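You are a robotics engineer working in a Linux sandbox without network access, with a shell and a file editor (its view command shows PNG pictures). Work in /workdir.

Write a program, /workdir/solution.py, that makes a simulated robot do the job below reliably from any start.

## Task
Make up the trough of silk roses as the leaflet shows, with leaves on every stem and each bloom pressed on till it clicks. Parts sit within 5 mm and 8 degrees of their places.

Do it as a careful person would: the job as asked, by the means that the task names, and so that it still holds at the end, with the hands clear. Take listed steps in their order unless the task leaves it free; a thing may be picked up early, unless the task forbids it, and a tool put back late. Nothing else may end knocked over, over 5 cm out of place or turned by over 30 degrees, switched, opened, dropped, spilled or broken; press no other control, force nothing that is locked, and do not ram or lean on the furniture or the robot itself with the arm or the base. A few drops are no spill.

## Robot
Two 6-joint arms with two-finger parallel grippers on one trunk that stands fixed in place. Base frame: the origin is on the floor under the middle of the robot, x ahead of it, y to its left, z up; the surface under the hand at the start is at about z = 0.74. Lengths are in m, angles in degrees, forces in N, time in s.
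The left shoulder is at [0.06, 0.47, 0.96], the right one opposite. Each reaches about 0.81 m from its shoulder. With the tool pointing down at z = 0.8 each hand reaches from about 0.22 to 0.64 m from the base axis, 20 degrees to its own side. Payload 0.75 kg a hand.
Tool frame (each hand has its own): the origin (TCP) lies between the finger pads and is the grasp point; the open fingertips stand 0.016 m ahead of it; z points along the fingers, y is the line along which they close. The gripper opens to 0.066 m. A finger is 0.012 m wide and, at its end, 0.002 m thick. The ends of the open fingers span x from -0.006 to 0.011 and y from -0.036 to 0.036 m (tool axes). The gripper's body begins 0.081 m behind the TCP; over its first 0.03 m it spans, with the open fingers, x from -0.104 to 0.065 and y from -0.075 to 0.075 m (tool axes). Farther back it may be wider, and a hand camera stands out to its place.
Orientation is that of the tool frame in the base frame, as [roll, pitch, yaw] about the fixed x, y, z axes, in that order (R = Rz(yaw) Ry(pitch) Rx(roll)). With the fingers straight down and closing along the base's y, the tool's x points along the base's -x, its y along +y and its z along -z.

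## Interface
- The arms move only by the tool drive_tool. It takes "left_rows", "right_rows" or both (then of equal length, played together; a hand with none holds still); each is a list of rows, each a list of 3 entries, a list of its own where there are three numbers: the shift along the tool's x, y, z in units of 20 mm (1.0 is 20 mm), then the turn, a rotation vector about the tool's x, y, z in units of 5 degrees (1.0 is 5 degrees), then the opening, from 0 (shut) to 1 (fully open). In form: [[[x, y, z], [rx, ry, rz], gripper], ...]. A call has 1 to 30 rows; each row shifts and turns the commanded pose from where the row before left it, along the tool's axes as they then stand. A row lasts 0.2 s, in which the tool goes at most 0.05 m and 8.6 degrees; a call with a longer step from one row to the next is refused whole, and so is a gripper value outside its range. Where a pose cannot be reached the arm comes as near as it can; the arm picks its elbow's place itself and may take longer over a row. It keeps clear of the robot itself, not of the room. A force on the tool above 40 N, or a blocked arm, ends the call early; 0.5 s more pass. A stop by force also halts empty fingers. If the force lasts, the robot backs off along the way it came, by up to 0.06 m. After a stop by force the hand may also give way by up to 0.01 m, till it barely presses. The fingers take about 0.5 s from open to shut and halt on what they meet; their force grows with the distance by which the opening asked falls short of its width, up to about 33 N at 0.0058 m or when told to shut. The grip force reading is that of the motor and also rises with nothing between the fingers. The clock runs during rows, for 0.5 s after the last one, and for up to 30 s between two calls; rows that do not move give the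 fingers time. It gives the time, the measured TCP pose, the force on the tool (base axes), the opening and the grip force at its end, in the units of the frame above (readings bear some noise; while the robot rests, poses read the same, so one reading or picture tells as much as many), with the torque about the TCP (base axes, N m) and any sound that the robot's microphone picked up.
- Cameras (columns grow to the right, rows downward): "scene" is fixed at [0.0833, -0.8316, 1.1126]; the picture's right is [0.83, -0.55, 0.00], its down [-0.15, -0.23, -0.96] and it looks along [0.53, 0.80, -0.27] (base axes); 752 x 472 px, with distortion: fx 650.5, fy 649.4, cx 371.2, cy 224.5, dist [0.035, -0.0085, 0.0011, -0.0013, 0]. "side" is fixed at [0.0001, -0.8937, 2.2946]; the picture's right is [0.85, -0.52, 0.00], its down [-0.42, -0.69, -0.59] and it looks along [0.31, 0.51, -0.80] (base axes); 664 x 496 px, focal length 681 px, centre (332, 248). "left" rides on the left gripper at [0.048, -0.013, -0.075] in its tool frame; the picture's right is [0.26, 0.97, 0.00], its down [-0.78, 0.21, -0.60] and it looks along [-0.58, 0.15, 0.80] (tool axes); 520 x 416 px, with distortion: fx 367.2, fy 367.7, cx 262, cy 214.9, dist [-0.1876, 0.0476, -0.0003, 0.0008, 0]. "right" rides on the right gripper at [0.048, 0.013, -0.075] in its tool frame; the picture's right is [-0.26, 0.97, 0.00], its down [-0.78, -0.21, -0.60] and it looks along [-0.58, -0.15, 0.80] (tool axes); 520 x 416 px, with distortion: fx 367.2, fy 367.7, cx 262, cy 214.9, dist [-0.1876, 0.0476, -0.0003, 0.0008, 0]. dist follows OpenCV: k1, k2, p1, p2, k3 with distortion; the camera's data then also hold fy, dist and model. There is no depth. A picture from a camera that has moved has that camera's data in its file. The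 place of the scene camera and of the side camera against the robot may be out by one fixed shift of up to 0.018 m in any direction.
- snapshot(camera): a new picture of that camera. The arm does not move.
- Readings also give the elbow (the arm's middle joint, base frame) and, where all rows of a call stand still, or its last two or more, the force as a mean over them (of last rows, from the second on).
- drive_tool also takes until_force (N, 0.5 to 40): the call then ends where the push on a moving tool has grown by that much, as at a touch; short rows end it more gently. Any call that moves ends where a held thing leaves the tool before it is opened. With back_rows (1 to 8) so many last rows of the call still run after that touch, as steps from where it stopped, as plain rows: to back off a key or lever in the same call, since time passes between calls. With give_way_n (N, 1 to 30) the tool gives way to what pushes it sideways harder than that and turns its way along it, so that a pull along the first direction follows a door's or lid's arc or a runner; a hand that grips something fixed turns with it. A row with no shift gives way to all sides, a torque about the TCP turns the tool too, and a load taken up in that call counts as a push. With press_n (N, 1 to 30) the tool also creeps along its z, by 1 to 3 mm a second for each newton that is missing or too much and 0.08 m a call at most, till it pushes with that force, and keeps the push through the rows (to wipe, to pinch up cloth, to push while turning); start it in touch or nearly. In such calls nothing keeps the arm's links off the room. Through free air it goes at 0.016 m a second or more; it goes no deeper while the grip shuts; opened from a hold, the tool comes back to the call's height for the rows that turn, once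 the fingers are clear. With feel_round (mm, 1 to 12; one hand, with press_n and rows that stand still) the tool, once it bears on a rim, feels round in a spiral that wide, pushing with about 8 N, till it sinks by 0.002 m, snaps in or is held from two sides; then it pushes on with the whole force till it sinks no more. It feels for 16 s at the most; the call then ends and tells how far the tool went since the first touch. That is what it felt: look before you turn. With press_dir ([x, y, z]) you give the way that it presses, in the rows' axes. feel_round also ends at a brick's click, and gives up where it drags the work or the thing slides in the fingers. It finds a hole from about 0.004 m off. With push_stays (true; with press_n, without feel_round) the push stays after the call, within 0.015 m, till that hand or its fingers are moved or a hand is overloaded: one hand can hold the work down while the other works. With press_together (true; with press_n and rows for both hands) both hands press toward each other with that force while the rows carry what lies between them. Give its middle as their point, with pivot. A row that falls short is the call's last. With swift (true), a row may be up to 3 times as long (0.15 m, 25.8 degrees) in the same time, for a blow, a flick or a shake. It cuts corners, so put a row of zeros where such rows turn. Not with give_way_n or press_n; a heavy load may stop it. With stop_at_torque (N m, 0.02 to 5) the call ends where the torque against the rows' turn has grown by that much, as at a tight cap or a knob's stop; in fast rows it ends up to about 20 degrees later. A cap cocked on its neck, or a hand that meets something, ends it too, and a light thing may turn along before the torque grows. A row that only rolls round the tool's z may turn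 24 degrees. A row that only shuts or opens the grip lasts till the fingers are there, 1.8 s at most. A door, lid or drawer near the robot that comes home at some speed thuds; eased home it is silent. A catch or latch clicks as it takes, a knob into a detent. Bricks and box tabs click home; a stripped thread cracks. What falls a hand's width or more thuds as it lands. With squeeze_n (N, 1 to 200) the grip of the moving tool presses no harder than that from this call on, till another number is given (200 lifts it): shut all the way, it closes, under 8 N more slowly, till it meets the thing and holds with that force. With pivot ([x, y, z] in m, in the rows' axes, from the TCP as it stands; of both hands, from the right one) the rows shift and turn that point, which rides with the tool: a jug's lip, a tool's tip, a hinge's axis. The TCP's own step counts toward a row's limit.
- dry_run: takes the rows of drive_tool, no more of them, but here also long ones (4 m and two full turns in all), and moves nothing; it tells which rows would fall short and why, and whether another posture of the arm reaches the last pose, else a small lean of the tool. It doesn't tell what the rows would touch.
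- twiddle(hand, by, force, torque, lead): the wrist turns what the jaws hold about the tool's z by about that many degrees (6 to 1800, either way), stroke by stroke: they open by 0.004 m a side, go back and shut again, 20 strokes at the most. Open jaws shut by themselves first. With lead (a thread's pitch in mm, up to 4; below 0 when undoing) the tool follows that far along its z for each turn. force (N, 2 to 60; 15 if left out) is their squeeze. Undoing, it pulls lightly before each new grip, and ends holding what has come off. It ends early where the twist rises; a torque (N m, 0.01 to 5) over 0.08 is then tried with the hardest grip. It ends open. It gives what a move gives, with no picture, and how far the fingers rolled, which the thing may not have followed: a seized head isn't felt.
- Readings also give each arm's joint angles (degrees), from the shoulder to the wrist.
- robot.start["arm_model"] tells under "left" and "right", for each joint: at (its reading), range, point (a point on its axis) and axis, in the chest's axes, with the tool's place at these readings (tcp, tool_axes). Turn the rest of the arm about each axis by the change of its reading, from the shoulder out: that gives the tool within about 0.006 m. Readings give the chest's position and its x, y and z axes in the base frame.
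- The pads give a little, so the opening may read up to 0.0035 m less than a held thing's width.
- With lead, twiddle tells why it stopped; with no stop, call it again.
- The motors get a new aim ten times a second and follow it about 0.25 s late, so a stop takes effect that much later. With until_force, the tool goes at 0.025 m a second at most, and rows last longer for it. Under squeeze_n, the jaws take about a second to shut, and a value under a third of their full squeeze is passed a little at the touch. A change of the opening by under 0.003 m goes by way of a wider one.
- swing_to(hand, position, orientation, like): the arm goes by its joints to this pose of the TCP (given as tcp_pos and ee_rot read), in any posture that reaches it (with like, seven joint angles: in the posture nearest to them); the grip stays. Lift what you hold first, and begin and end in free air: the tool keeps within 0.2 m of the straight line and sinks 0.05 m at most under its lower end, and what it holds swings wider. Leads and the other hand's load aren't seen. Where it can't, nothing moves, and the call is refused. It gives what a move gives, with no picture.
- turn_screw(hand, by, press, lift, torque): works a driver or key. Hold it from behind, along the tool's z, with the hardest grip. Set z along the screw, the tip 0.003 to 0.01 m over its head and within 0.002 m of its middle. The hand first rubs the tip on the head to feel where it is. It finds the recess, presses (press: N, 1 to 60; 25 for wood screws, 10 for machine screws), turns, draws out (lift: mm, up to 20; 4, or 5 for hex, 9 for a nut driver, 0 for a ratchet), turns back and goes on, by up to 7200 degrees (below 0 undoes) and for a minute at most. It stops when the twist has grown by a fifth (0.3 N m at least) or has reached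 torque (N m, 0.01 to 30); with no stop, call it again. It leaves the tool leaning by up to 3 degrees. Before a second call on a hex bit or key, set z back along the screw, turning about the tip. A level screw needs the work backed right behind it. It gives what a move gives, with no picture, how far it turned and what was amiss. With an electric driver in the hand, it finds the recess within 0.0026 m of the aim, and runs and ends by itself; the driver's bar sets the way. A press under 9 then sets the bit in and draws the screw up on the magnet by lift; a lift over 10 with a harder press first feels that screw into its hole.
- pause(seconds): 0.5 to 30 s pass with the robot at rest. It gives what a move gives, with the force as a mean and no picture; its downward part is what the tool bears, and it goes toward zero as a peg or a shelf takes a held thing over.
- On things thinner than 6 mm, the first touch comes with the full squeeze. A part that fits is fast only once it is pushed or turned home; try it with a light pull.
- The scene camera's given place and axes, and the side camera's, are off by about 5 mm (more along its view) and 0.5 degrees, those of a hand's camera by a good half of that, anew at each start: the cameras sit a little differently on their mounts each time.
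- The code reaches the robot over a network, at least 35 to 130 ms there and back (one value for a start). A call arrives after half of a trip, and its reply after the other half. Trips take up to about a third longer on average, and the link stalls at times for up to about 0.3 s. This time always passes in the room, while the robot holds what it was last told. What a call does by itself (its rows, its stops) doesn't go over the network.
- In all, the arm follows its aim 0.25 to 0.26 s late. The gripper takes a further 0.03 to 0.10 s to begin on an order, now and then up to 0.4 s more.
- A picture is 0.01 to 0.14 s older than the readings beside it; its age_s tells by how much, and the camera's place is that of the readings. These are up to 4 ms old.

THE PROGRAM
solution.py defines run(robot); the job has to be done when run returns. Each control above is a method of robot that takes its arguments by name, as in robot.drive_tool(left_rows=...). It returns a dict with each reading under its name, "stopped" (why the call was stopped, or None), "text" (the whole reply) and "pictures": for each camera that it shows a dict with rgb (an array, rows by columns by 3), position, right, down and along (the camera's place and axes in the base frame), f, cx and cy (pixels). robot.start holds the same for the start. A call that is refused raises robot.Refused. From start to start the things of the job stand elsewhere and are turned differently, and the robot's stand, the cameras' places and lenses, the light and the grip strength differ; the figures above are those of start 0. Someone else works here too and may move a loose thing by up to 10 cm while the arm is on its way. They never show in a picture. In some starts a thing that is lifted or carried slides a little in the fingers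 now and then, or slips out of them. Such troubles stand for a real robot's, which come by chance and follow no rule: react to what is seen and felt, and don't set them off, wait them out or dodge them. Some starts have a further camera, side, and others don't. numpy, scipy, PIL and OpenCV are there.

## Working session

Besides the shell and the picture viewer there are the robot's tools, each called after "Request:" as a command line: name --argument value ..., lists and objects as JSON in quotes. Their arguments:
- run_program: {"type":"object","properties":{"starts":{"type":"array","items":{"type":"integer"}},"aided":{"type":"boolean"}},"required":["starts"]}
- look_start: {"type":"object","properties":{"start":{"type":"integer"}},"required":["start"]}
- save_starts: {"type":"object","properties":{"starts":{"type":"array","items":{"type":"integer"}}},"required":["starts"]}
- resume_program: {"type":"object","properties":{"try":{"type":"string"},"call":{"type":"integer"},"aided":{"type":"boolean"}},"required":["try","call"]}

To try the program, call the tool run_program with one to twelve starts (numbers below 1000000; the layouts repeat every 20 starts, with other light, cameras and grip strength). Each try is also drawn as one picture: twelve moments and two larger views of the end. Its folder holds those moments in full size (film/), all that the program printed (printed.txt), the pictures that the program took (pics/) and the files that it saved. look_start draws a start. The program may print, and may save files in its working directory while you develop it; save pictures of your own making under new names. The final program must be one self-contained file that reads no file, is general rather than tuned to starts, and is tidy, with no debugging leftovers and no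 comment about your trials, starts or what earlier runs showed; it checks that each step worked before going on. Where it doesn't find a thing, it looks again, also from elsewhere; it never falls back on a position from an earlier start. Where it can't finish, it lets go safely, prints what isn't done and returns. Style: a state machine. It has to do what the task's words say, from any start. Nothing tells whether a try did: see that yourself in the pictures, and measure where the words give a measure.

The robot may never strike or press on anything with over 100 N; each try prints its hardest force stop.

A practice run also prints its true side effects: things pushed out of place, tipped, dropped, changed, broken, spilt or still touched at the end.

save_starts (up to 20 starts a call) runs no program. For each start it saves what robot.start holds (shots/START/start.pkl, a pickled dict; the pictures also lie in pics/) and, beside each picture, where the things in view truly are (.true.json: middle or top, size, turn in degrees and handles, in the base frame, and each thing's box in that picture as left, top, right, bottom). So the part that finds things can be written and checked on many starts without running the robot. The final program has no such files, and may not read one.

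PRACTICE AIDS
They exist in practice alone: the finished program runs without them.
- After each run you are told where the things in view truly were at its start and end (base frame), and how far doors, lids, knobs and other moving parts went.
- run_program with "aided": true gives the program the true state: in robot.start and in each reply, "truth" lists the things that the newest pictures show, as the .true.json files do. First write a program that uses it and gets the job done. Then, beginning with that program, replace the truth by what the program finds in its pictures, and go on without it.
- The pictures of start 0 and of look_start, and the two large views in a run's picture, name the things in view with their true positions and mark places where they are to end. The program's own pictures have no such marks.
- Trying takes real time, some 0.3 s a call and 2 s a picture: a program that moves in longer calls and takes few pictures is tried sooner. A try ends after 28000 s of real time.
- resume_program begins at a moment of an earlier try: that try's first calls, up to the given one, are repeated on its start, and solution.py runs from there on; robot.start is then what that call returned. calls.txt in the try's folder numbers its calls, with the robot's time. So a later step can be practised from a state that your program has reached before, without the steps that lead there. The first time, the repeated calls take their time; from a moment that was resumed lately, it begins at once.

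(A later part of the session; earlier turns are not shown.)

```bash
cd /workdir; cat src/h_plan.py | head -120; cat src/c_view.py; cat dev/lib.py dev/devbase.py; cat dev/mk.sh dev/final.sh
```

```text
# ---------------------------------------------------------------- planning

# Where along a part the fingers take it (below 0: from its top), with which point of the pads, the tool's
# dips against the part in order of liking, the opening to come with, the widths that mean a hold, and the squeeze.
Grip = namedtuple("Grip", "height point dips opening widths squeeze")
SHAFT = Grip(0.076, (0.002, 0, 0.004), (22, 30, 14, 38), 0.026, (0.0012, 0.008), 200)
NECK = SHAFT._replace(height=-0.025)
HUB = Grip(0.016, (0.004, 0, 0.009), (42, 36, 50, 60), 0.03, (0.007, 0.016), 18)
PETALS = Grip(0.036, (0, 0, 0), (50, 42, 58, 35, 66), OPEN, (0.038, 0.057), 20)
CALYX = Grip(0.0025, (0.004, 0, 0.009), (-12, -20), 0.026, (0.007, 0.015), 25)
GENTLE = CALYX._replace(opening=0.032, squeeze=2)
# For each kind: the grip that fits it in place, and the two grips of a handover.
Grips = namedtuple("Grips", "direct giving taking")
GRIPS = {"stem": Grips(SHAFT, NECK, SHAFT), "whorl": Grips(HUB, None, None), "bloom": Grips(PETALS, PETALS, CALYX)}
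# What has fallen is taken nearer the fingertips; what lies upside down is first turned over and put down again.
TIPS = (0.002, 0, 0.0125)
FALLEN_GRIPS = {
    "stem": Grips(*(grip._replace(point=TIPS, dips=(0, 8)) for grip in (SHAFT, NECK)), SHAFT),
    "whorl": GRIPS["whorl"],
    "bloom": Grips(PETALS, PETALS._replace(height=0.032, point=(0.002, 0, 0.007), dips=(45, 30, 15, 0)), CALYX)}
TURNING = {"bloom": CALYX._replace(height=0.005, point=TIPS, dips=(-35, -50, -20)),
           "whorl": Grip(0.002, TIPS, (-20, -35, -50), OPEN, (0.03, 0.056), 6)}
PARKING_TILTS = {"stem": (90, 75, 60), "whorl": (0, 35, 55, 70), "bloom": (58, 75, 90)}
# How far a part sinks from where it meets its seat until it is home.
TRAVEL = {"stem": HOLE_DEPTH, "whorl": COLLAR_BELOW_TOP, "bloom": PIN_LENGTH}
HOVER, BACK_OFF, HOLDER_OPENING, ARMS_APART = 0.035, 0.055, 0.056, 0.01
REST = np.array([15, -20, 110, 0, 65, 0]) * DEG
FAR_AWAY = np.array([9.0, 9.0, 9.0, 0.0])

Choice = namedtuple("Choice", "cost what postures")
NO_CHOICE = Choice(np.inf, None, None)


def hold_of(part, grip, dip):
    """A part's base and axis in the frame of a tool that grips it."""
    axis = -np.array([np.cos(dip * DEG), 0, np.sin(dip * DEG)])
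    return np.array(grip.point) - grip.height % part.length * axis, axis


def tool_for(hold, base, axis, spin):
    """The tool's pose that has a held part at a place, with the fingers turned by `spin` about the part."""
    R = upright_frame(axis) @ rot(UP * spin * DEG) @ frame(hold[1], UP).T
    return base - R @ hold[0], R


def row_frame(holes):
    return holes.mean(0), frame(UP, holes[0] - holes[5])


def on_row(hold, holes):
    """The pose of a tool that is given in the frame of a row of holes."""
    middle, R = row_frame(holes)
    return middle + R @ hold[0], R @ hold[1]


def raised(pose, height):
    return pose[0] + height * UP, pose[1]


def backed(pose, distance=BACK_OFF):
    return pose[0] - distance * pose[1][:, 2], pose[1]


def lookout(part, pose):
    """The pose from which a hand sees a part just before it takes it."""
    return raised(backed(pose), 0.022 if part.kind == "whorl" else 0)


class Scene:
    """What is known to be on the table."""

    def __init__(self, board):
        self.board = board
        self.trough = self.holes = None
        self.parts, self.stands = [], np.zeros((0, 4))    # the stands are the stems' racks and the blooms' pegs

    def fitted(self, kind, slot):
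        return next((part for part in self.parts if (part.kind, part.slot) == (kind, slot)), None)

    def mouth(self, kind, slot):
        """Where a part's base meets its seat."""
        if kind == "stem":
            return self.holes[slot]
        stem = self.fitted("stem", slot)
        return stem.base + stem.length * stem.axis

    def thread(self, slot):
        """Put the whorl and the bloom of a slot where they sit on its stem."""
        stem = self.fitted("stem", slot)
        for kind in ("whorl", "bloom"):
            if (part := self.fitted(kind, slot)) is not None:
                part.put(stem.base + (stem.length - TRAVEL[kind]) * stem.axis, stem.axis)

    def lean(self, slot):
        """Where the middle of a bloom is from its place, seen from above."""
        base, axis = self.fitted("bloom", slot).line()
        return (base + BLOOM_HEIGHT / 2 * axis - self.trough[slot]) * [1, 1, 0]

    def plumb(self, slot):
        """Where a stem is let go: between its foot and its place, as the holder has play in the trough."""
        stem = self.fitted("stem", slot)
        return self.holes[slot] if stem is None else (stem.base + HOLE_DEPTH / 2 * stem.axis + self.trough[slot]) / 2

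    def renew(self, found, in_doubt):
        """Take over the loose parts of a new look. One that it has missed stays, unless its kind is in doubt."""
        missed = [part for part in self.parts if part.slot is None and part.kind != in_doubt
                  and all(np.linalg.norm(part.base - other.base) > 0.02 for other in found)]
        self.parts = [part for part in self.parts if part.slot is not None] + found
        self.parts += [part for part in missed if self.lacking()[part.kind, part.sort]]
        stems = [part.base for part in found if part.kind == "stem"]
        racks = [[*(a + b) / 2 + 0.012 * UP, 0.028] for a in stems for b in stems if np.linalg.norm(a - b) < 0.085]
        pegs = [[*part.base - 0.002 * UP, 0.012] for part in found if part.kind == "bloom"]
        self.stands = np.unique(np.vstack([self.stands, *racks, *pegs]).round(3), axis=0)

    def lacking(self):
        """The kinds and sorts of which fewer are known than the leaflet asks for."""
        return Counter(step[:2] for step in STEPS) - Counter((part.kind, part.sort) for part in self.parts)

    def balls(self, skip=()):
        skipped = {id(thing) for thing in skip}
# ---------------------------------------------------------------- pictures

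class View:
    """A picture of a hand's camera, placed in the room by its arm's calibration."""

    def __init__(self, arm, picture):
        self.arm, self.width = arm, arm.width
        self.rgb = picture["rgb"].astype(np.float32)
        self.K = np.array([[picture["f"], 0, picture["cx"]],
                           [0, picture.get("fy", picture["f"]), picture["cy"]], [0, 0, 1.0]])
        self.dist = np.array(picture.get("dist", np.zeros(5)), float)
        R = orthonormal(np.column_stack([picture[k] for k in ("right", "down", "along")])) @ arm.mount[1].T
        self.q = arm.solve(picture["position"] - R @ arm.mount[0], R, true=False)[0]
        self.place()

    @cached_property
    def clear(self):
        """1 where the picture shows anything but the black hands."""
        high = self.rgb.max(2)
        black = np.float32((high < 95) & (high - self.rgb.min(2) < 0.3 * high + 4))
        return 1 - cv2.dilate(cv2.morphologyEx(black, cv2.MORPH_OPEN, np.ones((5, 5))), np.ones((7, 7)))

    @cached_property
    def green(self):
        return greenness(cv2.GaussianBlur(self.rgb, (0, 0), 0.7))

    @cached_property
    def petal(self):
        """1 where anything but green stands out from what is around it, as petals do."""
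        around = cv2.medianBlur(self.rgb.astype(np.uint8), 101).astype(np.float32)
        contrast = np.abs(np.log((cv2.GaussianBlur(self.rgb, (0, 0), 1) + 10) / (around + 10))).max(2)
        return np.minimum(contrast / 0.2, 1) * (1 - self.green)

    def place(self):
        self.p, self.R = self.arm.camera(self.q)

    def pixels(self, x):
        """Pixels of points given in the camera's axes."""
        z = np.maximum(x[..., 2], 1e-4)
        a, b = x[..., 0] / z, x[..., 1] / z
        r2 = a * a + b * b
        k1, k2, p1, p2, _ = self.dist
        gain = 1 + k1 * r2 + k2 * r2 * r2
        u = np.stack([a * gain + 2 * p1 * a * b + p2 * (r2 + 2 * a * a),
                      b * gain + p1 * (r2 + 2 * b * b) + 2 * p2 * a * b], -1)
        return np.where((r2 < 2)[..., None], u * self.K[[0, 1], [0, 1]] + self.K[:2, 2], -99)

    def project(self, points):
        return self.pixels((points - self.p) @ self.R)

    def sample(self, points, image=None):
        """What the picture shows at a 2-D array of points; 0 outside the picture."""
        u = self.project(points).astype(np.float32)
        return cv2.remap(self.rgb if image is None else image, u[..., 0], u[..., 1], cv2.INTER_LINEAR)


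def greenness(rgb):
    """0 for grey, wood, petals and the black hands; 1 for stems and leaves."""
    r, g, b = np.moveaxis(rgb, -1, 0)
    return np.clip(((2 * g - r - b) / (r + g + b + 25) - 0.085) / 0.09, 0, 1)


def at_pixels(image, u):
    return map_coordinates(image, [u[..., 1], u[..., 0]], order=1, mode="nearest")


def peak(score):
    """The highest place of a 2-D score, between its cells; None at the border."""
    i, j = np.unravel_index(score.argmax(), score.shape)
    if not (0 < i < score.shape[0] - 1 and 0 < j < score.shape[1] - 1):
        return None
    lines = score[i - 1:i + 2, j], score[i, j - 1:j + 2]
    return np.array([i, j]) + [0.5 * (a - c) / min(a - 2 * b + c, -1e-9) for a, b, c in lines]


# Outer radius, brightness around it, the mix of colours in which a ring shows best, and how far out it is looked at.
RING_LOOK = {"eyelet": (0.0066, 0.3, [0, 0, 1], 0.0095), "hub": (0.0062, 0.45, [0, 0.4, 0.6], 0.0095),
             "bore": (0.0062, 0.6, [0, 0.4, 0.6], 0.0045)}


def ring_template(kind, step):
    outer, around, _, reach = RING_LOOK[kind]
    k = np.arange(-int(reach / step), int(reach / step) + 1) * step
    r = np.hypot(k[:, None], k)
    beyond = lambda radius: np.clip((r - radius) / 0.0014 + 0.5, 0, 1)
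    return (beyond(0.0034) + beyond(outer) * (around - 1)).astype(np.float32)


def find_rings(view, kind, z, near=None, radius=0.03):
    """Middles of the holder's eyelets or of the whorls' hubs, taken to lie level at height z."""
    height = view.p[2] - z
    reach = min(height / np.tan(22 * DEG), np.sqrt(max(0.55 ** 2 - height ** 2, 0)))
    middle, half = (view.p, reach) if near is None else (near, radius + 0.01)
    if half < 0.015 or height < 0.02:
        return []
    x, y = (np.arange(c - half, c + half, 0.001) for c in middle[:2])
    grey = view.rgb @ np.float32(RING_LOOK[kind][2])
    template = ring_template(kind, 0.001)
    score = cv2.matchTemplate(view.sample(grid(x, y, z), grey), template, cv2.TM_CCOEFF_NORMED)
    circles = np.array([heading(a) for a in range(0, 360, 15)]) * np.c_[[0.0012, 0.005, RING_LOOK[kind][3]]][..., None]
    fine, found = np.arange(-28, 29) * 0.0004, []
    for i, j in np.argwhere((score > 0.5) & (score == maximum_filter(score, 9))) + len(template) // 2:
        c = np.array([x[i], y[j], z])
        hole, ring, around = view.sample(c + circles) + 6
        white = np.median(ring[:, 0]) > 1.75 * np.median(around[:, 0])
        if (np.hypot(*(c - view.p)[:2]) > reach or greenness(around - 6).mean() < 0.8 or white != (kind == "eyelet")
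                or np.percentile(ring[:, 1], 10) < 1.15 * hole[:, 1].mean()):
            continue
        close = cv2.matchTemplate(view.sample(c + grid(fine, fine, 0), grey), ring_template(kind, 0.0004),
                                  cv2.TM_CCOEFF_NORMED)
        best = peak(close)
        if best is not None and close.max() > 0.7:
            found.append(c + np.r_[(best - (len(close) - 1) / 2) * 0.0004, 0])
    return found


import glob,pickle,time,sys,os
os.makedirs('/workdir/tmp/off',exist_ok=True); _cwd=os.getcwd(); os.chdir('/workdir/tmp/off')
_src=''.join(open(f).read() for f in sorted(glob.glob('/workdir/src/[a-y]_*.py')))+open('/workdir/dev/devbase.py').read()
open('/workdir/tmp/_core.py','w').write(_src); sys.path.insert(0,'/workdir/tmp')
import _core
from _core import *
print=_core._print; os.chdir(_cwd)
np.set_printoptions(precision=4,suppress=True,linewidth=200)
def start(st): return pickle.load(open(f'/workdir/shots/{st}/start.pkl','rb'))
def loadv(f,job=None):
    d=pickle.load(open(f,'rb')); v=View.__new__(View)
    v.rgb=(d['rgb'] if d.get('rgb') is not None else cv2.imdecode(d['png'],1)[:,:,::-1]).astype(np.float32); v.K,v.dist,v.q,v.p,v.R,v.width=d['K'],d['dist'],d['q'],d['p'],d['R'],d['width']; v.d=d; v.hand=d['hand']; v.name=os.path.basename(f)[2:-4]
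    if job: v.arm=job.rig.arms[v.hand]; v.place()
    return v
def rundir(r): return r if r[0]=='/' else '/workdir/runs/'+r.replace('.','_start')
def state_at(run,n):
    """the last saved state at or before call n"""
    fs=[f for f in sorted(glob.glob(rundir(run)+'/s_*.pkl'),key=lambda f:(os.path.basename(f)[:6],os.path.getmtime(f))) if int(os.path.basename(f)[2:6])<=n]
    return load_job(fs[-1])
def views(run,lo,hi,job=None):
    return [loadv(f,job) for f in sorted(glob.glob(rundir(run)+'/v_*.pkl')) if lo<=int(os.path.basename(f)[2:6])<=hi]
def loadrun(run,mark='cal'):
    S=pickle.load(open(f'{run}/state_{mark}.pkl','rb')); arms={h:Arm(S['start'],h) for h in HANDS}
    for h in HANDS: arms[h].error=S['arms'][h]['error']
    V={}
    for f in sorted(glob.glob(f'{run}/v_*.pkl')):
        v=loadv(f); v.arm=arms[v.hand]; v.place(); V[os.path.basename(f)[2:-4]]=v
    return arms,V
def bgr(v,gamma=1): return (255*(v.rgb[:,:,::-1]/255)**gamma).astype(np.uint8).copy()
def sheet(ims,cols,out='/workdir/tmp/a.png',scale=1):
    ims=[cv2.resize(i,None,fx=scale,fy=scale,interpolation=cv2.INTER_CUBIC if scale>1 else cv2.INTER_AREA) if scale!=1 else i for i in ims]
    H=max(i.shape[0] for i in ims);W=max(i.shape[1] for i in ims); M=np.zeros((H*((len(ims)+cols-1)//cols),W*cols,3),np.uint8)
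    for k,i in enumerate(ims): M[k//cols*H:k//cols*H+i.shape[0],k%cols*W:k%cols*W+i.shape[1]]=i if i.ndim==3 else i[...,None]
    cv2.imwrite(out,M)
def label(im,t): cv2.putText(im,t,(3,13),0,.45,(0,255,255),1); return im


# ================= development wrapper (not part of the final program)
import pickle, time, os, traceback, io
np.set_printoptions(precision=4, suppress=True, linewidth=200)
_LOG=open('log.txt','w')
def say(*a): _print(*a,file=_LOG,flush=True)
_print=print
def print(*a): say('PRINT',*a)
def mm(v): return (np.asarray(v)*1e3).round(1)
def which():
    return int(os.getcwd().split('start')[-1].split('_')[0])
class Spy:
    """Wraps the robot: counts calls, keeps the last truth."""
    def __init__(s,robot):
        s.r=robot; s.start=robot.start; s.n=0; s.truth={}; s.t=0; s.Refused=robot.Refused; s.t0=time.time()
    def __getattr__(s,name):
        def f(**kw):
            try: r=getattr(s.r,name)(**kw)
            finally: s.n+=1
            if name!='snapshot':
                s.t=r.get('t',s.t)
                ex=[l for l in r['text'].split('\n') if l and not any(l.startswith(k) for k in('t:','left_','right_','chest','left joints allow','right joints allow'))]
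                if r['stopped'] or (ex and name!='dry_run'): say('   call',s.n,name,'t',r.get('t'),'|',r['stopped'],'|',ex)
            s.truth=r.get('truth') or s.truth
            return r
        return f
_KEEP=('Job','Rig','Arm','Part','Scene','Planner','Grip','Choice','View')
class _P(pickle.Pickler):
    def persistent_id(s,o):
        if isinstance(o,Spy): return 'robot'
        if isinstance(o,type) and o.__name__ in _KEEP: return o.__name__
    def reducer_override(s,o):
        if type(o).__name__ in _KEEP:
            if isinstance(o,tuple): return (type(o),tuple(o))
            return (object.__new__,(type(o),),o.__dict__)
        return NotImplemented
class _U(pickle.Unpickler):
    def persistent_load(s,k): return s.robot if k=='robot' else (lambda *a: Grip(*a[:len(Grip._fields)])) if k=='Grip' else globals()[k]
def load_job(f,robot=None):
    u=_U(open(f,'rb')); u.robot=robot; return u.load()
def things(job):
    T=job.rig.robot.truth; return T.get('things',[]) if isinstance(T,dict) else T
def truth_of(job,part):
    b,a=part.line(); c=b+a*part.length/2
    L=[t for t in things(job) if part.kind in t['name'].split()[-1]]
    if not L: return ''
    t=min(L,key=lambda t:np.linalg.norm(t['centre']-c)); d=t['centre']-c
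    return f"true-est {mm(d)} tilt {t['tilt']}/{angle_between(a,UP):.1f}" if np.linalg.norm(d)<.04 else 'no truth'
_look=Rig.look; _state=['']
def look(rig,hand):
    v=_look(rig,hand); v.call=rig.robot.n
    pickle.dump(dict(hand=hand,png=cv2.imencode('.jpg',v.rgb[:,:,::-1].astype(np.uint8),[1,98,cv2.IMWRITE_JPEG_SAMPLING_FACTOR,cv2.IMWRITE_JPEG_SAMPLING_FACTOR_444])[1] if JPEG else None,rgb=None if JPEG else v.rgb.astype(np.uint8),K=v.K,dist=v.dist,q=v.q,p=v.p,R=v.R,width=v.width,qs={h:a.q for h,a in rig.arms.items()},widths={h:a.width for h,a in rig.arms.items()},truth=rig.robot.truth,call=rig.robot.n),open(f'v_{rig.robot.n:04d}_{_state[0]}_{hand}.pkl','wb')); return v
Rig.look=look; JPEG=True
def align_frame(job):
    """aided runs: turn and shift the calibrated frame on to the true one so that truth can be compared"""
    S=job.scene
    if S.trough is None or S.holes is None: return
    P0=np.array([[.46,.01+(k-2.5)*.06,.8043] for k in range(6)]+[[.47,y,.749] for y in(.405,.33,.255)]+[[.44,y,.749] for y in(-.235,-.31,-.385)])
    P=np.vstack([S.holes]+[p.base for p in S.parts if p.kind=='whorl']); d=np.linalg.norm(P[None]-P0[:,None],axis=2); ok=d.min(1)<.015; P=P[d.argmin(1)][ok]; P0=P0[ok]; a=P-P.mean(0); b=P0-P0.mean(0)
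    yaw=np.arctan2((a[:,0]*b[:,1]-a[:,1]*b[:,0]).sum(),(a[:,:2]*b[:,:2]).sum()); G=rot(UP*yaw); t=P0.mean(0)-G@P.mean(0)
    say('frame',round(yaw/DEG,2),mm(t))
    for arm in job.rig.arms.values():
        p=G@arm.pose()[0]+t; arm.error[0]+=yaw*arm.axes[0][2]; arm.error[FOOT_SHIFT]+=p-arm.pose()[0]
    S.board+=t[2]; S.trough=S.trough@G.T+t; S.stands[:,:3]=S.stands[:,:3]@G.T+t
    if S.holes is not None: S.holes=S.holes@G.T+t
    for p in S.parts: p.base=G@p.base+t
_step=Job.step; STOP=lambda job,state: False
def step(job,state):
    R=job.rig.robot; _state[0]=state
    keep,job.views=job.views,[]
    with open(f's_{R.n:04d}_{state}.pkl','wb') as f: _P(f).dump(job)
    job.views=keep
    if STOP(job,state): return None
    c0=time.process_time(); n0=R.n; st=job.steps[0] if job.steps and job.seated else ''
    nxt=_step(job,state); info=''
    if state=='survey':
        align_frame(job); S=job.scene; info=f'board {S.board:.4f} trough {mm(S.trough[[0,5],:2].ravel()) if S.trough is not None else None} '+' '.join(f'{p.sort}({p.base[0]*1e3:.0f},{p.base[1]*1e3:.0f})' for p in S.parts)
    elif state=='choose' and nxt=='pick': w=job.plan.what; info=f'{st} cost {job.plan.cost:.1f} from {w[0].base[:2].round(3)} {w[1]} dip {w[3]} spin {w[4]:.0f} pass {w[5]} q {(job.plan.postures[0]/DEG).round()}'
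    elif state=='seat_holder': info=f'{mm((job.scene.holes-job.scene.trough)[[0,5]].ravel())}'
    elif state=='approach' and nxt=='align': info=f'spin {job.spin:.0f} '+' '.join(str((a.q/DEG).round()) for a in job.rig.arms.values())
    elif state=='verify' and job.scene.fitted(st[0],st[2]):
        p=job.scene.fitted('stem',st[2]); info=f'{st[0]} {st[2]} views {len(job.views)} top off {mm(p.base+p.length*p.axis-job.scene.trough[st[2]]-(p.length-HOLE_DEPTH)*UP)} foot {mm(p.base+.02*p.axis-job.scene.trough[st[2]])[:2]} bias {mm(job.bias)[:2]} {truth_of(job,p)} | {truth_of(job,job.scene.fitted(st[0],st[2])) if st[0]!="stem" else ""}'
    elif job.part is not None and job.part.arm is not None:
        p=job.part; g=p.grip; dip=np.arctan2(-p.axis[2],-p.axis[0])/DEG
        info=f'w {p.arm.width} hold {mm(p.base+g.height%p.length*p.axis-g.point)} dip {dip:.1f} '+(truth_of(job,p) if state=='align' else '')
        if state=='align': info+=f' views {len(job.views)}'
        if state=='press': info+=f' depth {mm((job.scene.mouth(st[0],st[2])-p.line()[0]))}'
    say(f'{n0} {state}->{nxt} t={R.t:.0f} cpu {time.process_time()-c0:.1f} {info}')
    return nxt
Job.step=step
RESUME=None
def run(robot):
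    try:
        spy=Spy(robot)
        if RESUME:
            f=RESUME() if callable(RESUME) else RESUME; job=load_job(f,spy); n,state=os.path.basename(f)[2:-4].split('_',1); spy.n=int(n); job.rig.take(robot.start); job.work(state)
        else: job=Job(spy); job.work()
        _print('left',len(job.steps),'t',spy.t,*([mm(job.scene.lean(k))[:2] for k in range(6)] if not job.steps else [])); say('LEAN',*([mm(job.scene.lean(k))[:2] for k in range(6)] if not job.steps else [])); say('END left',len(job.steps),'t',spy.t,'wall',round(time.time()-spy.t0))
    except Exception: say(traceback.format_exc()); _print('EXC',traceback.format_exc()[-100:])
#!/bin/bash
cd /workdir; cat src/[a-y]_*.py dev/devbase.py "$@" > solution.py; python -c "import ast;ast.parse(open('solution.py').read())"
#!/bin/bash
cd /workdir; python - <<'P'
import glob,ast,re
s="\n\n\n".join(open(f).read().strip("\n") for f in sorted(glob.glob('src/[a-y]_*.py')))+"\n"
T=ast.parse(s); open('solution.py','w').write(s)
print(len(s.split("\n")),"lines; long:",[i+1 for i,l in enumerate(s.split("\n")) if len(l)>120])
names=[n.name for n in ast.walk(T) if isinstance(n,(ast.FunctionDef,ast.ClassDef))]+[t.id for n in T.body if isinstance(n,ast.Assign) for x in n.targets for t in ast.walk(x) if isinstance(t,ast.Name)]+[a.name for n in T.body if isinstance(n,(ast.Import,ast.ImportFrom)) for a in n.names]
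print("used once:",[n for n in names if len(re.findall(r"\b"+n+r"\b",s))<2])
import builtins,symtable
def walk(t):
    yield t
    for c in t.get_children(): yield from walk(c)
top=symtable.symtable(s,'s','exec'); G={x.get_name() for x in top.get_symbols() if x.is_assigned() or x.is_imported() or x.is_namespace()}|set(dir(builtins))
print("undefined:",{x.get_name() for t in walk(top) for x in t.get_symbols() if x.is_global() and x.get_name() not in G})
print("unused locals:",[(t.get_name(),x.get_name()) for t in walk(top) if t.get_type()=='function' or str(t.get_type()).endswith('FUNCTION') for x in t.get_symbols() if x.is_local() and not x.is_referenced() and x.get_name() not in('_','self') and not any(x.get_name() in c.get_identifiers() for c in list(walk(t))[1:])])
P
```

```bash
cd /workdir; ls runs | tail -40; ls runs/033_start161 | head -20; cat runs/033_start161/printed.txt; ls runs/033_start161/pics | wc -l; ls runs/033_start161/pics | tail -5; tail -30 runs/033_start161/calls.txt; cat src/b_arm.py
```

```text
029_start0
029_start1
029_start2
029_start3
029_start4
029_start5
030_start0
030_start1
030_start2
030_start3
030_start4
030_start5
030_start6
030_start7
031_start10
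031_start11
031_start12
031_start13
031_start14
031_start15
031_start8
031_start9
032_start11
032_start12
032_start16
032_start17
032_start8
032_start9
033_start160
033_start161
033_start162
033_start163
033_start164
033_start165
033_start166
033_start167
033_start168
033_start169
033_start170
033_start171
calls.txt
film
film.png
pics
printed.txt
solution.py
Done.
548
980_left.png
981_right.json
981_right.png
985_right.json
985_right.png
1160 2218.5 s snapshot
1161 2220.5 s drive_tool
1162 2220.6 s snapshot
1163 2223.8 s drive_tool
1164 2223.9 s snapshot
1165 2228.5 s drive_tool
1166 2228.6 s snapshot
1167 2232.0 s drive_tool
1168 2232.1 s snapshot
1169 2234.3 s drive_tool
1170 2234.4 s snapshot
1171 2236.3 s drive_tool
1172 2236.4 s snapshot
1173 2239.0 s drive_tool
1174 2239.1 s snapshot
1175 2241.1 s drive_tool
1176 2241.2 s snapshot
1177 2244.6 s drive_tool
1178 2244.7 s snapshot
1179 2248.1 s drive_tool
1180 2248.2 s snapshot
1181 2251.4 s drive_tool
1182 2251.5 s snapshot
1183 2254.3 s drive_tool
1184 2254.4 s snapshot
1185 2257.8 s drive_tool
1186 2257.9 s snapshot
1187 2261.3 s drive_tool
1188 2265.0 s drive_tool
1189 2266.1 s drive_tool
# ---------------------------------------------------------------- arms

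JOINTS = [0, 1, 3, 4, 5, 6]
# Errors of an arm, found anew by the survey: joint zeros, camera shift and turn on its mount,
# shift and tilt of the arm's foot.
ZERO, CAM_SHIFT, CAM_TURN, FOOT_SHIFT, FOOT_TILT = slice(0, 6), slice(6, 9), slice(9, 12), slice(12, 15), slice(15, 17)
ERROR_SPREAD = np.r_[np.array([1, 0.6, 0.6, 2.5, 1.5, 2]) * DEG, [0.003] * 3, [0.35 * DEG] * 3,
                     [0.005] * 3, [0.1 * DEG] * 2]
LINK_MASS = np.array([0, 0.8, 0.7, 0.4, 0.3, 0.6])
# How far a joint's command must lead it: constant, per N m of weight, friction, friction per N m.
LEAD = DEG * np.array([[0, 0, 0.13, 0], [0, -0.125, 0.55, 0.075], [0, -0.11, 0.2, 0.04],
                       [0, -1.2, 0.13, 0], [0, -0.1, 0.25, 0], [0, 0, 0.24, 0]])
LEAD_SPREAD = DEG * np.array([[0.03, 0, 0.05, 0], [0.1, 0.02, 0.15, 0.02], [0.1, 0.02, 0.1, 0.02],
                              [0.1, 0.3, 0.05, 0], [0.1, 0.2, 0.1, 0], [0.05, 0, 0.05, 0]])
LEAD_NOISE = DEG * np.array([0.06, 0.08, 0.15, 0.5, 0.22, 0.5])
LEAD_DRIFT = DEG * np.array([0.22, 0.65, 0.55, 0.4, 0.35, 0.35])
JOINT_SLACK = DEG * np.array([0.015, 0.03, 0.04, 0.3, 0.08, 0.3])
OPEN = 0.066


def hand_balls(side):
    """Balls (x, y, z, radius) that fill a shut hand, and which way each moves as the fingers open."""
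    finger = [[x, 0.012, -0.06, 0.015] for x in (-0.01, 0.01)]
    for z in (0.0125, 0.006, -0.002, -0.011, -0.021, -0.033, -0.046):
        back = 0.0153 - z
        radius = min(0.002 + 0.2 * back, 0.013)
        across = np.linspace(-0.001 - 0.38 * back + radius, 0.008 + 0.35 * back - radius, 3)
        finger += [[x, radius, z, radius] for x in across]
    body = [[x, y, -0.085, 0.016] for x in (-0.011, 0.011) for y in np.linspace(-0.062, 0.062, 7)]
    body += [[0.054, -0.013 * side, -0.08, 0.014], [0.035, -0.013 * side, -0.083, 0.01], [-0.052, 0, -0.122, 0.018],
             [-0.085, 0.008, -0.118, 0.026], [-0.085, -0.008, -0.118, 0.026],
             [0, 0, -0.122, 0.036], [0, 0, -0.162, 0.044]]
    balls = np.vstack([finger, np.array(finger) * [1, -1, 1, 1], body])
    return balls, np.outer(np.repeat([0.5, -0.5, 0], [len(finger), len(finger), len(body)]), [0, 1, 0, 0])


class Arm:
    """One arm: its kinematics, its calibration and the friction of its joints."""

    def __init__(self, start, hand):
        model, chest = start["arm_model"][hand], np.array(start["chest position"])
        self.hand = hand
        self.at = np.array(model["at"])[JOINTS] * DEG
        self.limits = np.array(model["range"])[JOINTS] * DEG
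        self.points = np.array(model["point"])[JOINTS] + chest
        self.axes = unit(np.array(model["axis"])[JOINTS])
        self.tcp = np.array(model["tcp"]) + chest
        self.tool = orthonormal(np.array(model["tool_axes"]).T)
        self.shoulder = self.points[1]
        self.error = np.zeros(len(ERROR_SPREAD))
        self.lead_terms = LEAD.copy()
        self.lead_cov = np.array([np.diag(s ** 2) for s in LEAD_SPREAD])
        self.grip = 1.0
        self.hull, self.spread = hand_balls(SIDE[hand])
        self.read(start)
        self.aim(self.q)
        p, R = self.chain(self.q)[:2]
        camera = start["pictures"][hand]
        self.mount = (R.T @ (camera["position"] - p),
                      R.T @ orthonormal(np.column_stack([camera[k] for k in ("right", "down", "along")])))

    def chain(self, q):
        """Tool place and axes by the maker's model, with each joint's point and axis."""
        R, t, points, axes = np.eye(3), np.zeros(3), [], []
        for point, axis, angle in zip(self.points, self.axes, q - self.at):
            points.append(R @ point + t)
            axes.append(R @ axis)
            turn = rot(axis * angle)
            t, R = t + R @ (point - turn @ point), R @ turn
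        return R @ self.tcp + t, R @ self.tool, np.array(points), np.array(axes)

    def weight(self, q):
        """Torque of the arm's own weight about each joint."""
        p, R, points, axes = self.chain(q)
        centres = np.vstack([points[1], (points[1:5] + points[2:6]) / 2, p - 0.11 * R[:, 2]])
        moments = np.triu(np.tile(LINK_MASS, (6, 1)))
        levers = moments @ centres - moments.sum(1)[:, None] * points
        return (cross(levers, -9.8 * UP) * axes).sum(1)

    def true_chain(self, q):
        e = self.error
        p, R, points, axes = self.chain(q + e[ZERO])
        tilt = rot(np.r_[e[FOOT_TILT], 0])
        origin = self.shoulder + e[FOOT_SHIFT] - tilt @ self.shoulder
        return tilt @ p + origin, tilt @ R, points @ tilt.T + origin, axes @ tilt.T

    def pose(self, q=None):
        """Where the tool truly is."""
        return self.true_chain(self.q if q is None else q)[:2]

    def true_mount(self):
        return self.mount[0] + self.error[CAM_SHIFT], rot(self.error[CAM_TURN]) @ self.mount[1]

    def camera(self, q):
        p, R = self.pose(q)
        place, axes = self.true_mount()
        return p + R @ place, R @ axes

    def solve(self, p, R, q=None, true=True):
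        """Joint readings that put the tool at a pose, and how far short they fall."""
        q = np.array(self.q if q is None else q)
        for _ in range(60):
            now, axes_now, points, axes = self.true_chain(q) if true else self.chain(q)
            miss = np.r_[p - now, 0.2 * rotvec(R @ axes_now.T)]
            if np.linalg.norm(miss) < 2e-5:
                break
            J = np.vstack([cross(axes, now - points).T, 0.2 * axes.T])
            step = np.linalg.solve(J.T @ J + 1e-5 * np.eye(6), J.T @ miss)
            q = np.clip(q + step * min(1, 0.3 / np.abs(step).max()), *self.limits.T)
        return q, np.linalg.norm(miss)

    def shifted(self, point, place):
        """Joint readings that bring a point of the tool to a place near by, with the wrist as it is."""
        q = self.q.copy()
        for _ in range(4):
            p, R, points, axes = self.true_chain(q)
            now = p + R @ point
            q[:3] += np.linalg.solve(cross(axes[:3], now - points[:3]).T, place - now)
        return q

    def postures(self, p, R):
        """The postures that reach a pose, with the wrist bent down and up."""
        upper, fore, hand = self.points[2] - self.shoulder, self.points[4] - self.points[2], self.tcp - self.points[4]
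        a, b = np.linalg.norm([upper, fore], axis=1)
        reach = p - np.linalg.norm(hand) * R[:, 2] - self.shoulder - self.error[FOOT_SHIFT]
        span = np.linalg.norm(reach)
        if not 0.24 < span < a + b - 0.012:
            return []
        rise = np.arcsin(reach[2] / span) + np.arccos((a * a + span * span - b * b) / (2 * a * span))
        bend = np.arccos((span * span - a * a - b * b) / (2 * a * b))
        q = np.zeros(6)
        q[:3] = self.at[:3] + [np.arctan2(cross(fore, reach)[2], fore[:2] @ reach[:2]) * self.axes[0, 2],
                               np.arctan2(upper[2], upper @ heading(bearing(fore))) - rise,
                               bend - angle_between(upper, fore) * DEG]
        _, straight, _, axes = self.chain(q)
        M = straight.T @ R
        found = []
        for way in (1, -1):
            wrist = np.array([np.arctan2(way * M[1, 2], way * M[0, 2]), way * np.arccos(np.clip(M[2, 2], -1, 1)),
                              np.arctan2(way * M[2, 1], -way * M[2, 0])])
            q[3:] = wrist * np.sign((axes[3:] * straight.T[[2, 1, 2]]).sum(1))
            found.append(q - self.error[ZERO])
        return [q for q in found if (np.abs(q - self.limits.mean(1)) < np.diff(self.limits)[:, 0] / 2 - 10 * DEG).all()]

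    def balls(self, q, width, load=()):
        """Balls that fill the hand, the forearm and a load given in the tool's frame."""
        p, R, points, _ = self.true_chain(q)
        hand = np.vstack([self.hull + width * self.spread, np.reshape(load, (-1, 4))])
        return np.vstack([placed(hand, p, R), chain_of_balls(points[4], points[2], 0.038, 0.04)])

    def azimuth(self, point):
        return bearing(point - self.shoulder)

    def read(self, reply):
        """Joint angles from all readings together, which is finer than the angles' own readings."""
        h = self.hand
        told = np.array(reply[h + "_joint angles"])[JOINTS] * DEG
        R = Rotation.from_euler("xyz", reply[h + "_ee_rot"], degrees=True).as_matrix()
        p, axes_now, points, axes = self.chain(told)
        J = np.vstack([cross(axes, p - points).T / 1e-4, axes.T / 6e-4, np.eye(6) / 1e-3])
        miss = np.r_[(reply[h + "_tcp_pos"] - p) / 1e-4, rotvec(R @ axes_now.T) / 6e-4, np.zeros(6)]
        self.q = told + np.linalg.lstsq(J, miss, rcond=None)[0]
        self.width = reply[h + "_gripper_width"]
        self.force = np.array(reply[h + "_wrist_force"])

    def aim(self, command):
        self.command = command
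        self.commanded = self.chain(command)[:2]

    def lead_basis(self, q, sense):
        weight = self.weight(q)
        return np.c_[np.ones(6), weight, sense, sense * np.abs(weight)]

    def lead(self, q, sense):
        return (self.lead_basis(q, sense) * self.lead_terms).sum(1)

    def learn(self, before, command, sense):
        """Update the friction terms of the joints that a free move has just driven."""
        basis, moved = self.lead_basis(self.q, sense), self.q - before
        for j in np.flatnonzero(sense):
            P = self.lead_cov[j]
            P[0, 0] += (0.015 * DEG) ** 2 + (min(np.abs(moved).max(), 0.5) * 0.1 * DEG) ** 2
            surprise = command[j] - self.q[j] - basis[j] @ self.lead_terms[j]
            if abs(surprise) < 0.6 * DEG + 2 * LEAD_NOISE[j] and (
                    moved[j] * sense[j] > 0.05 * DEG or surprise * sense[j] > 0):
                gain = P @ basis[j] / (basis[j] @ P @ basis[j] + LEAD_NOISE[j] ** 2)
                self.lead_terms[j] += gain * surprise
                P -= np.outer(gain, basis[j] @ P)
        self.lead_terms[:, 0] = np.clip(self.lead_terms[:, 0], -LEAD_DRIFT, LEAD_DRIFT)

    def commands(self, postures):
        """Joint commands that lead each joint by its friction along a list of postures."""
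        held, sense, out = self.q, np.zeros(6), []
        for q in postures:
            moves = np.abs(q - held) > JOINT_SLACK
            sense = np.where(moves, np.sign(q - held), sense)
            held = np.where(moves | ((q - held) * sense > 0), q, held)
            out.append(held + self.lead(held, sense))
        return out, sense

    def rows(self, commands):
        out = []
        for command in commands:
            p0, R0 = self.commanded
            self.aim(command)
            p, R = self.commanded
            out.append([(R0.T @ (p - p0) / 0.02).tolist(), (rotvec(R0.T @ R) / DEG / 5).tolist(), self.grip])
        return out
```

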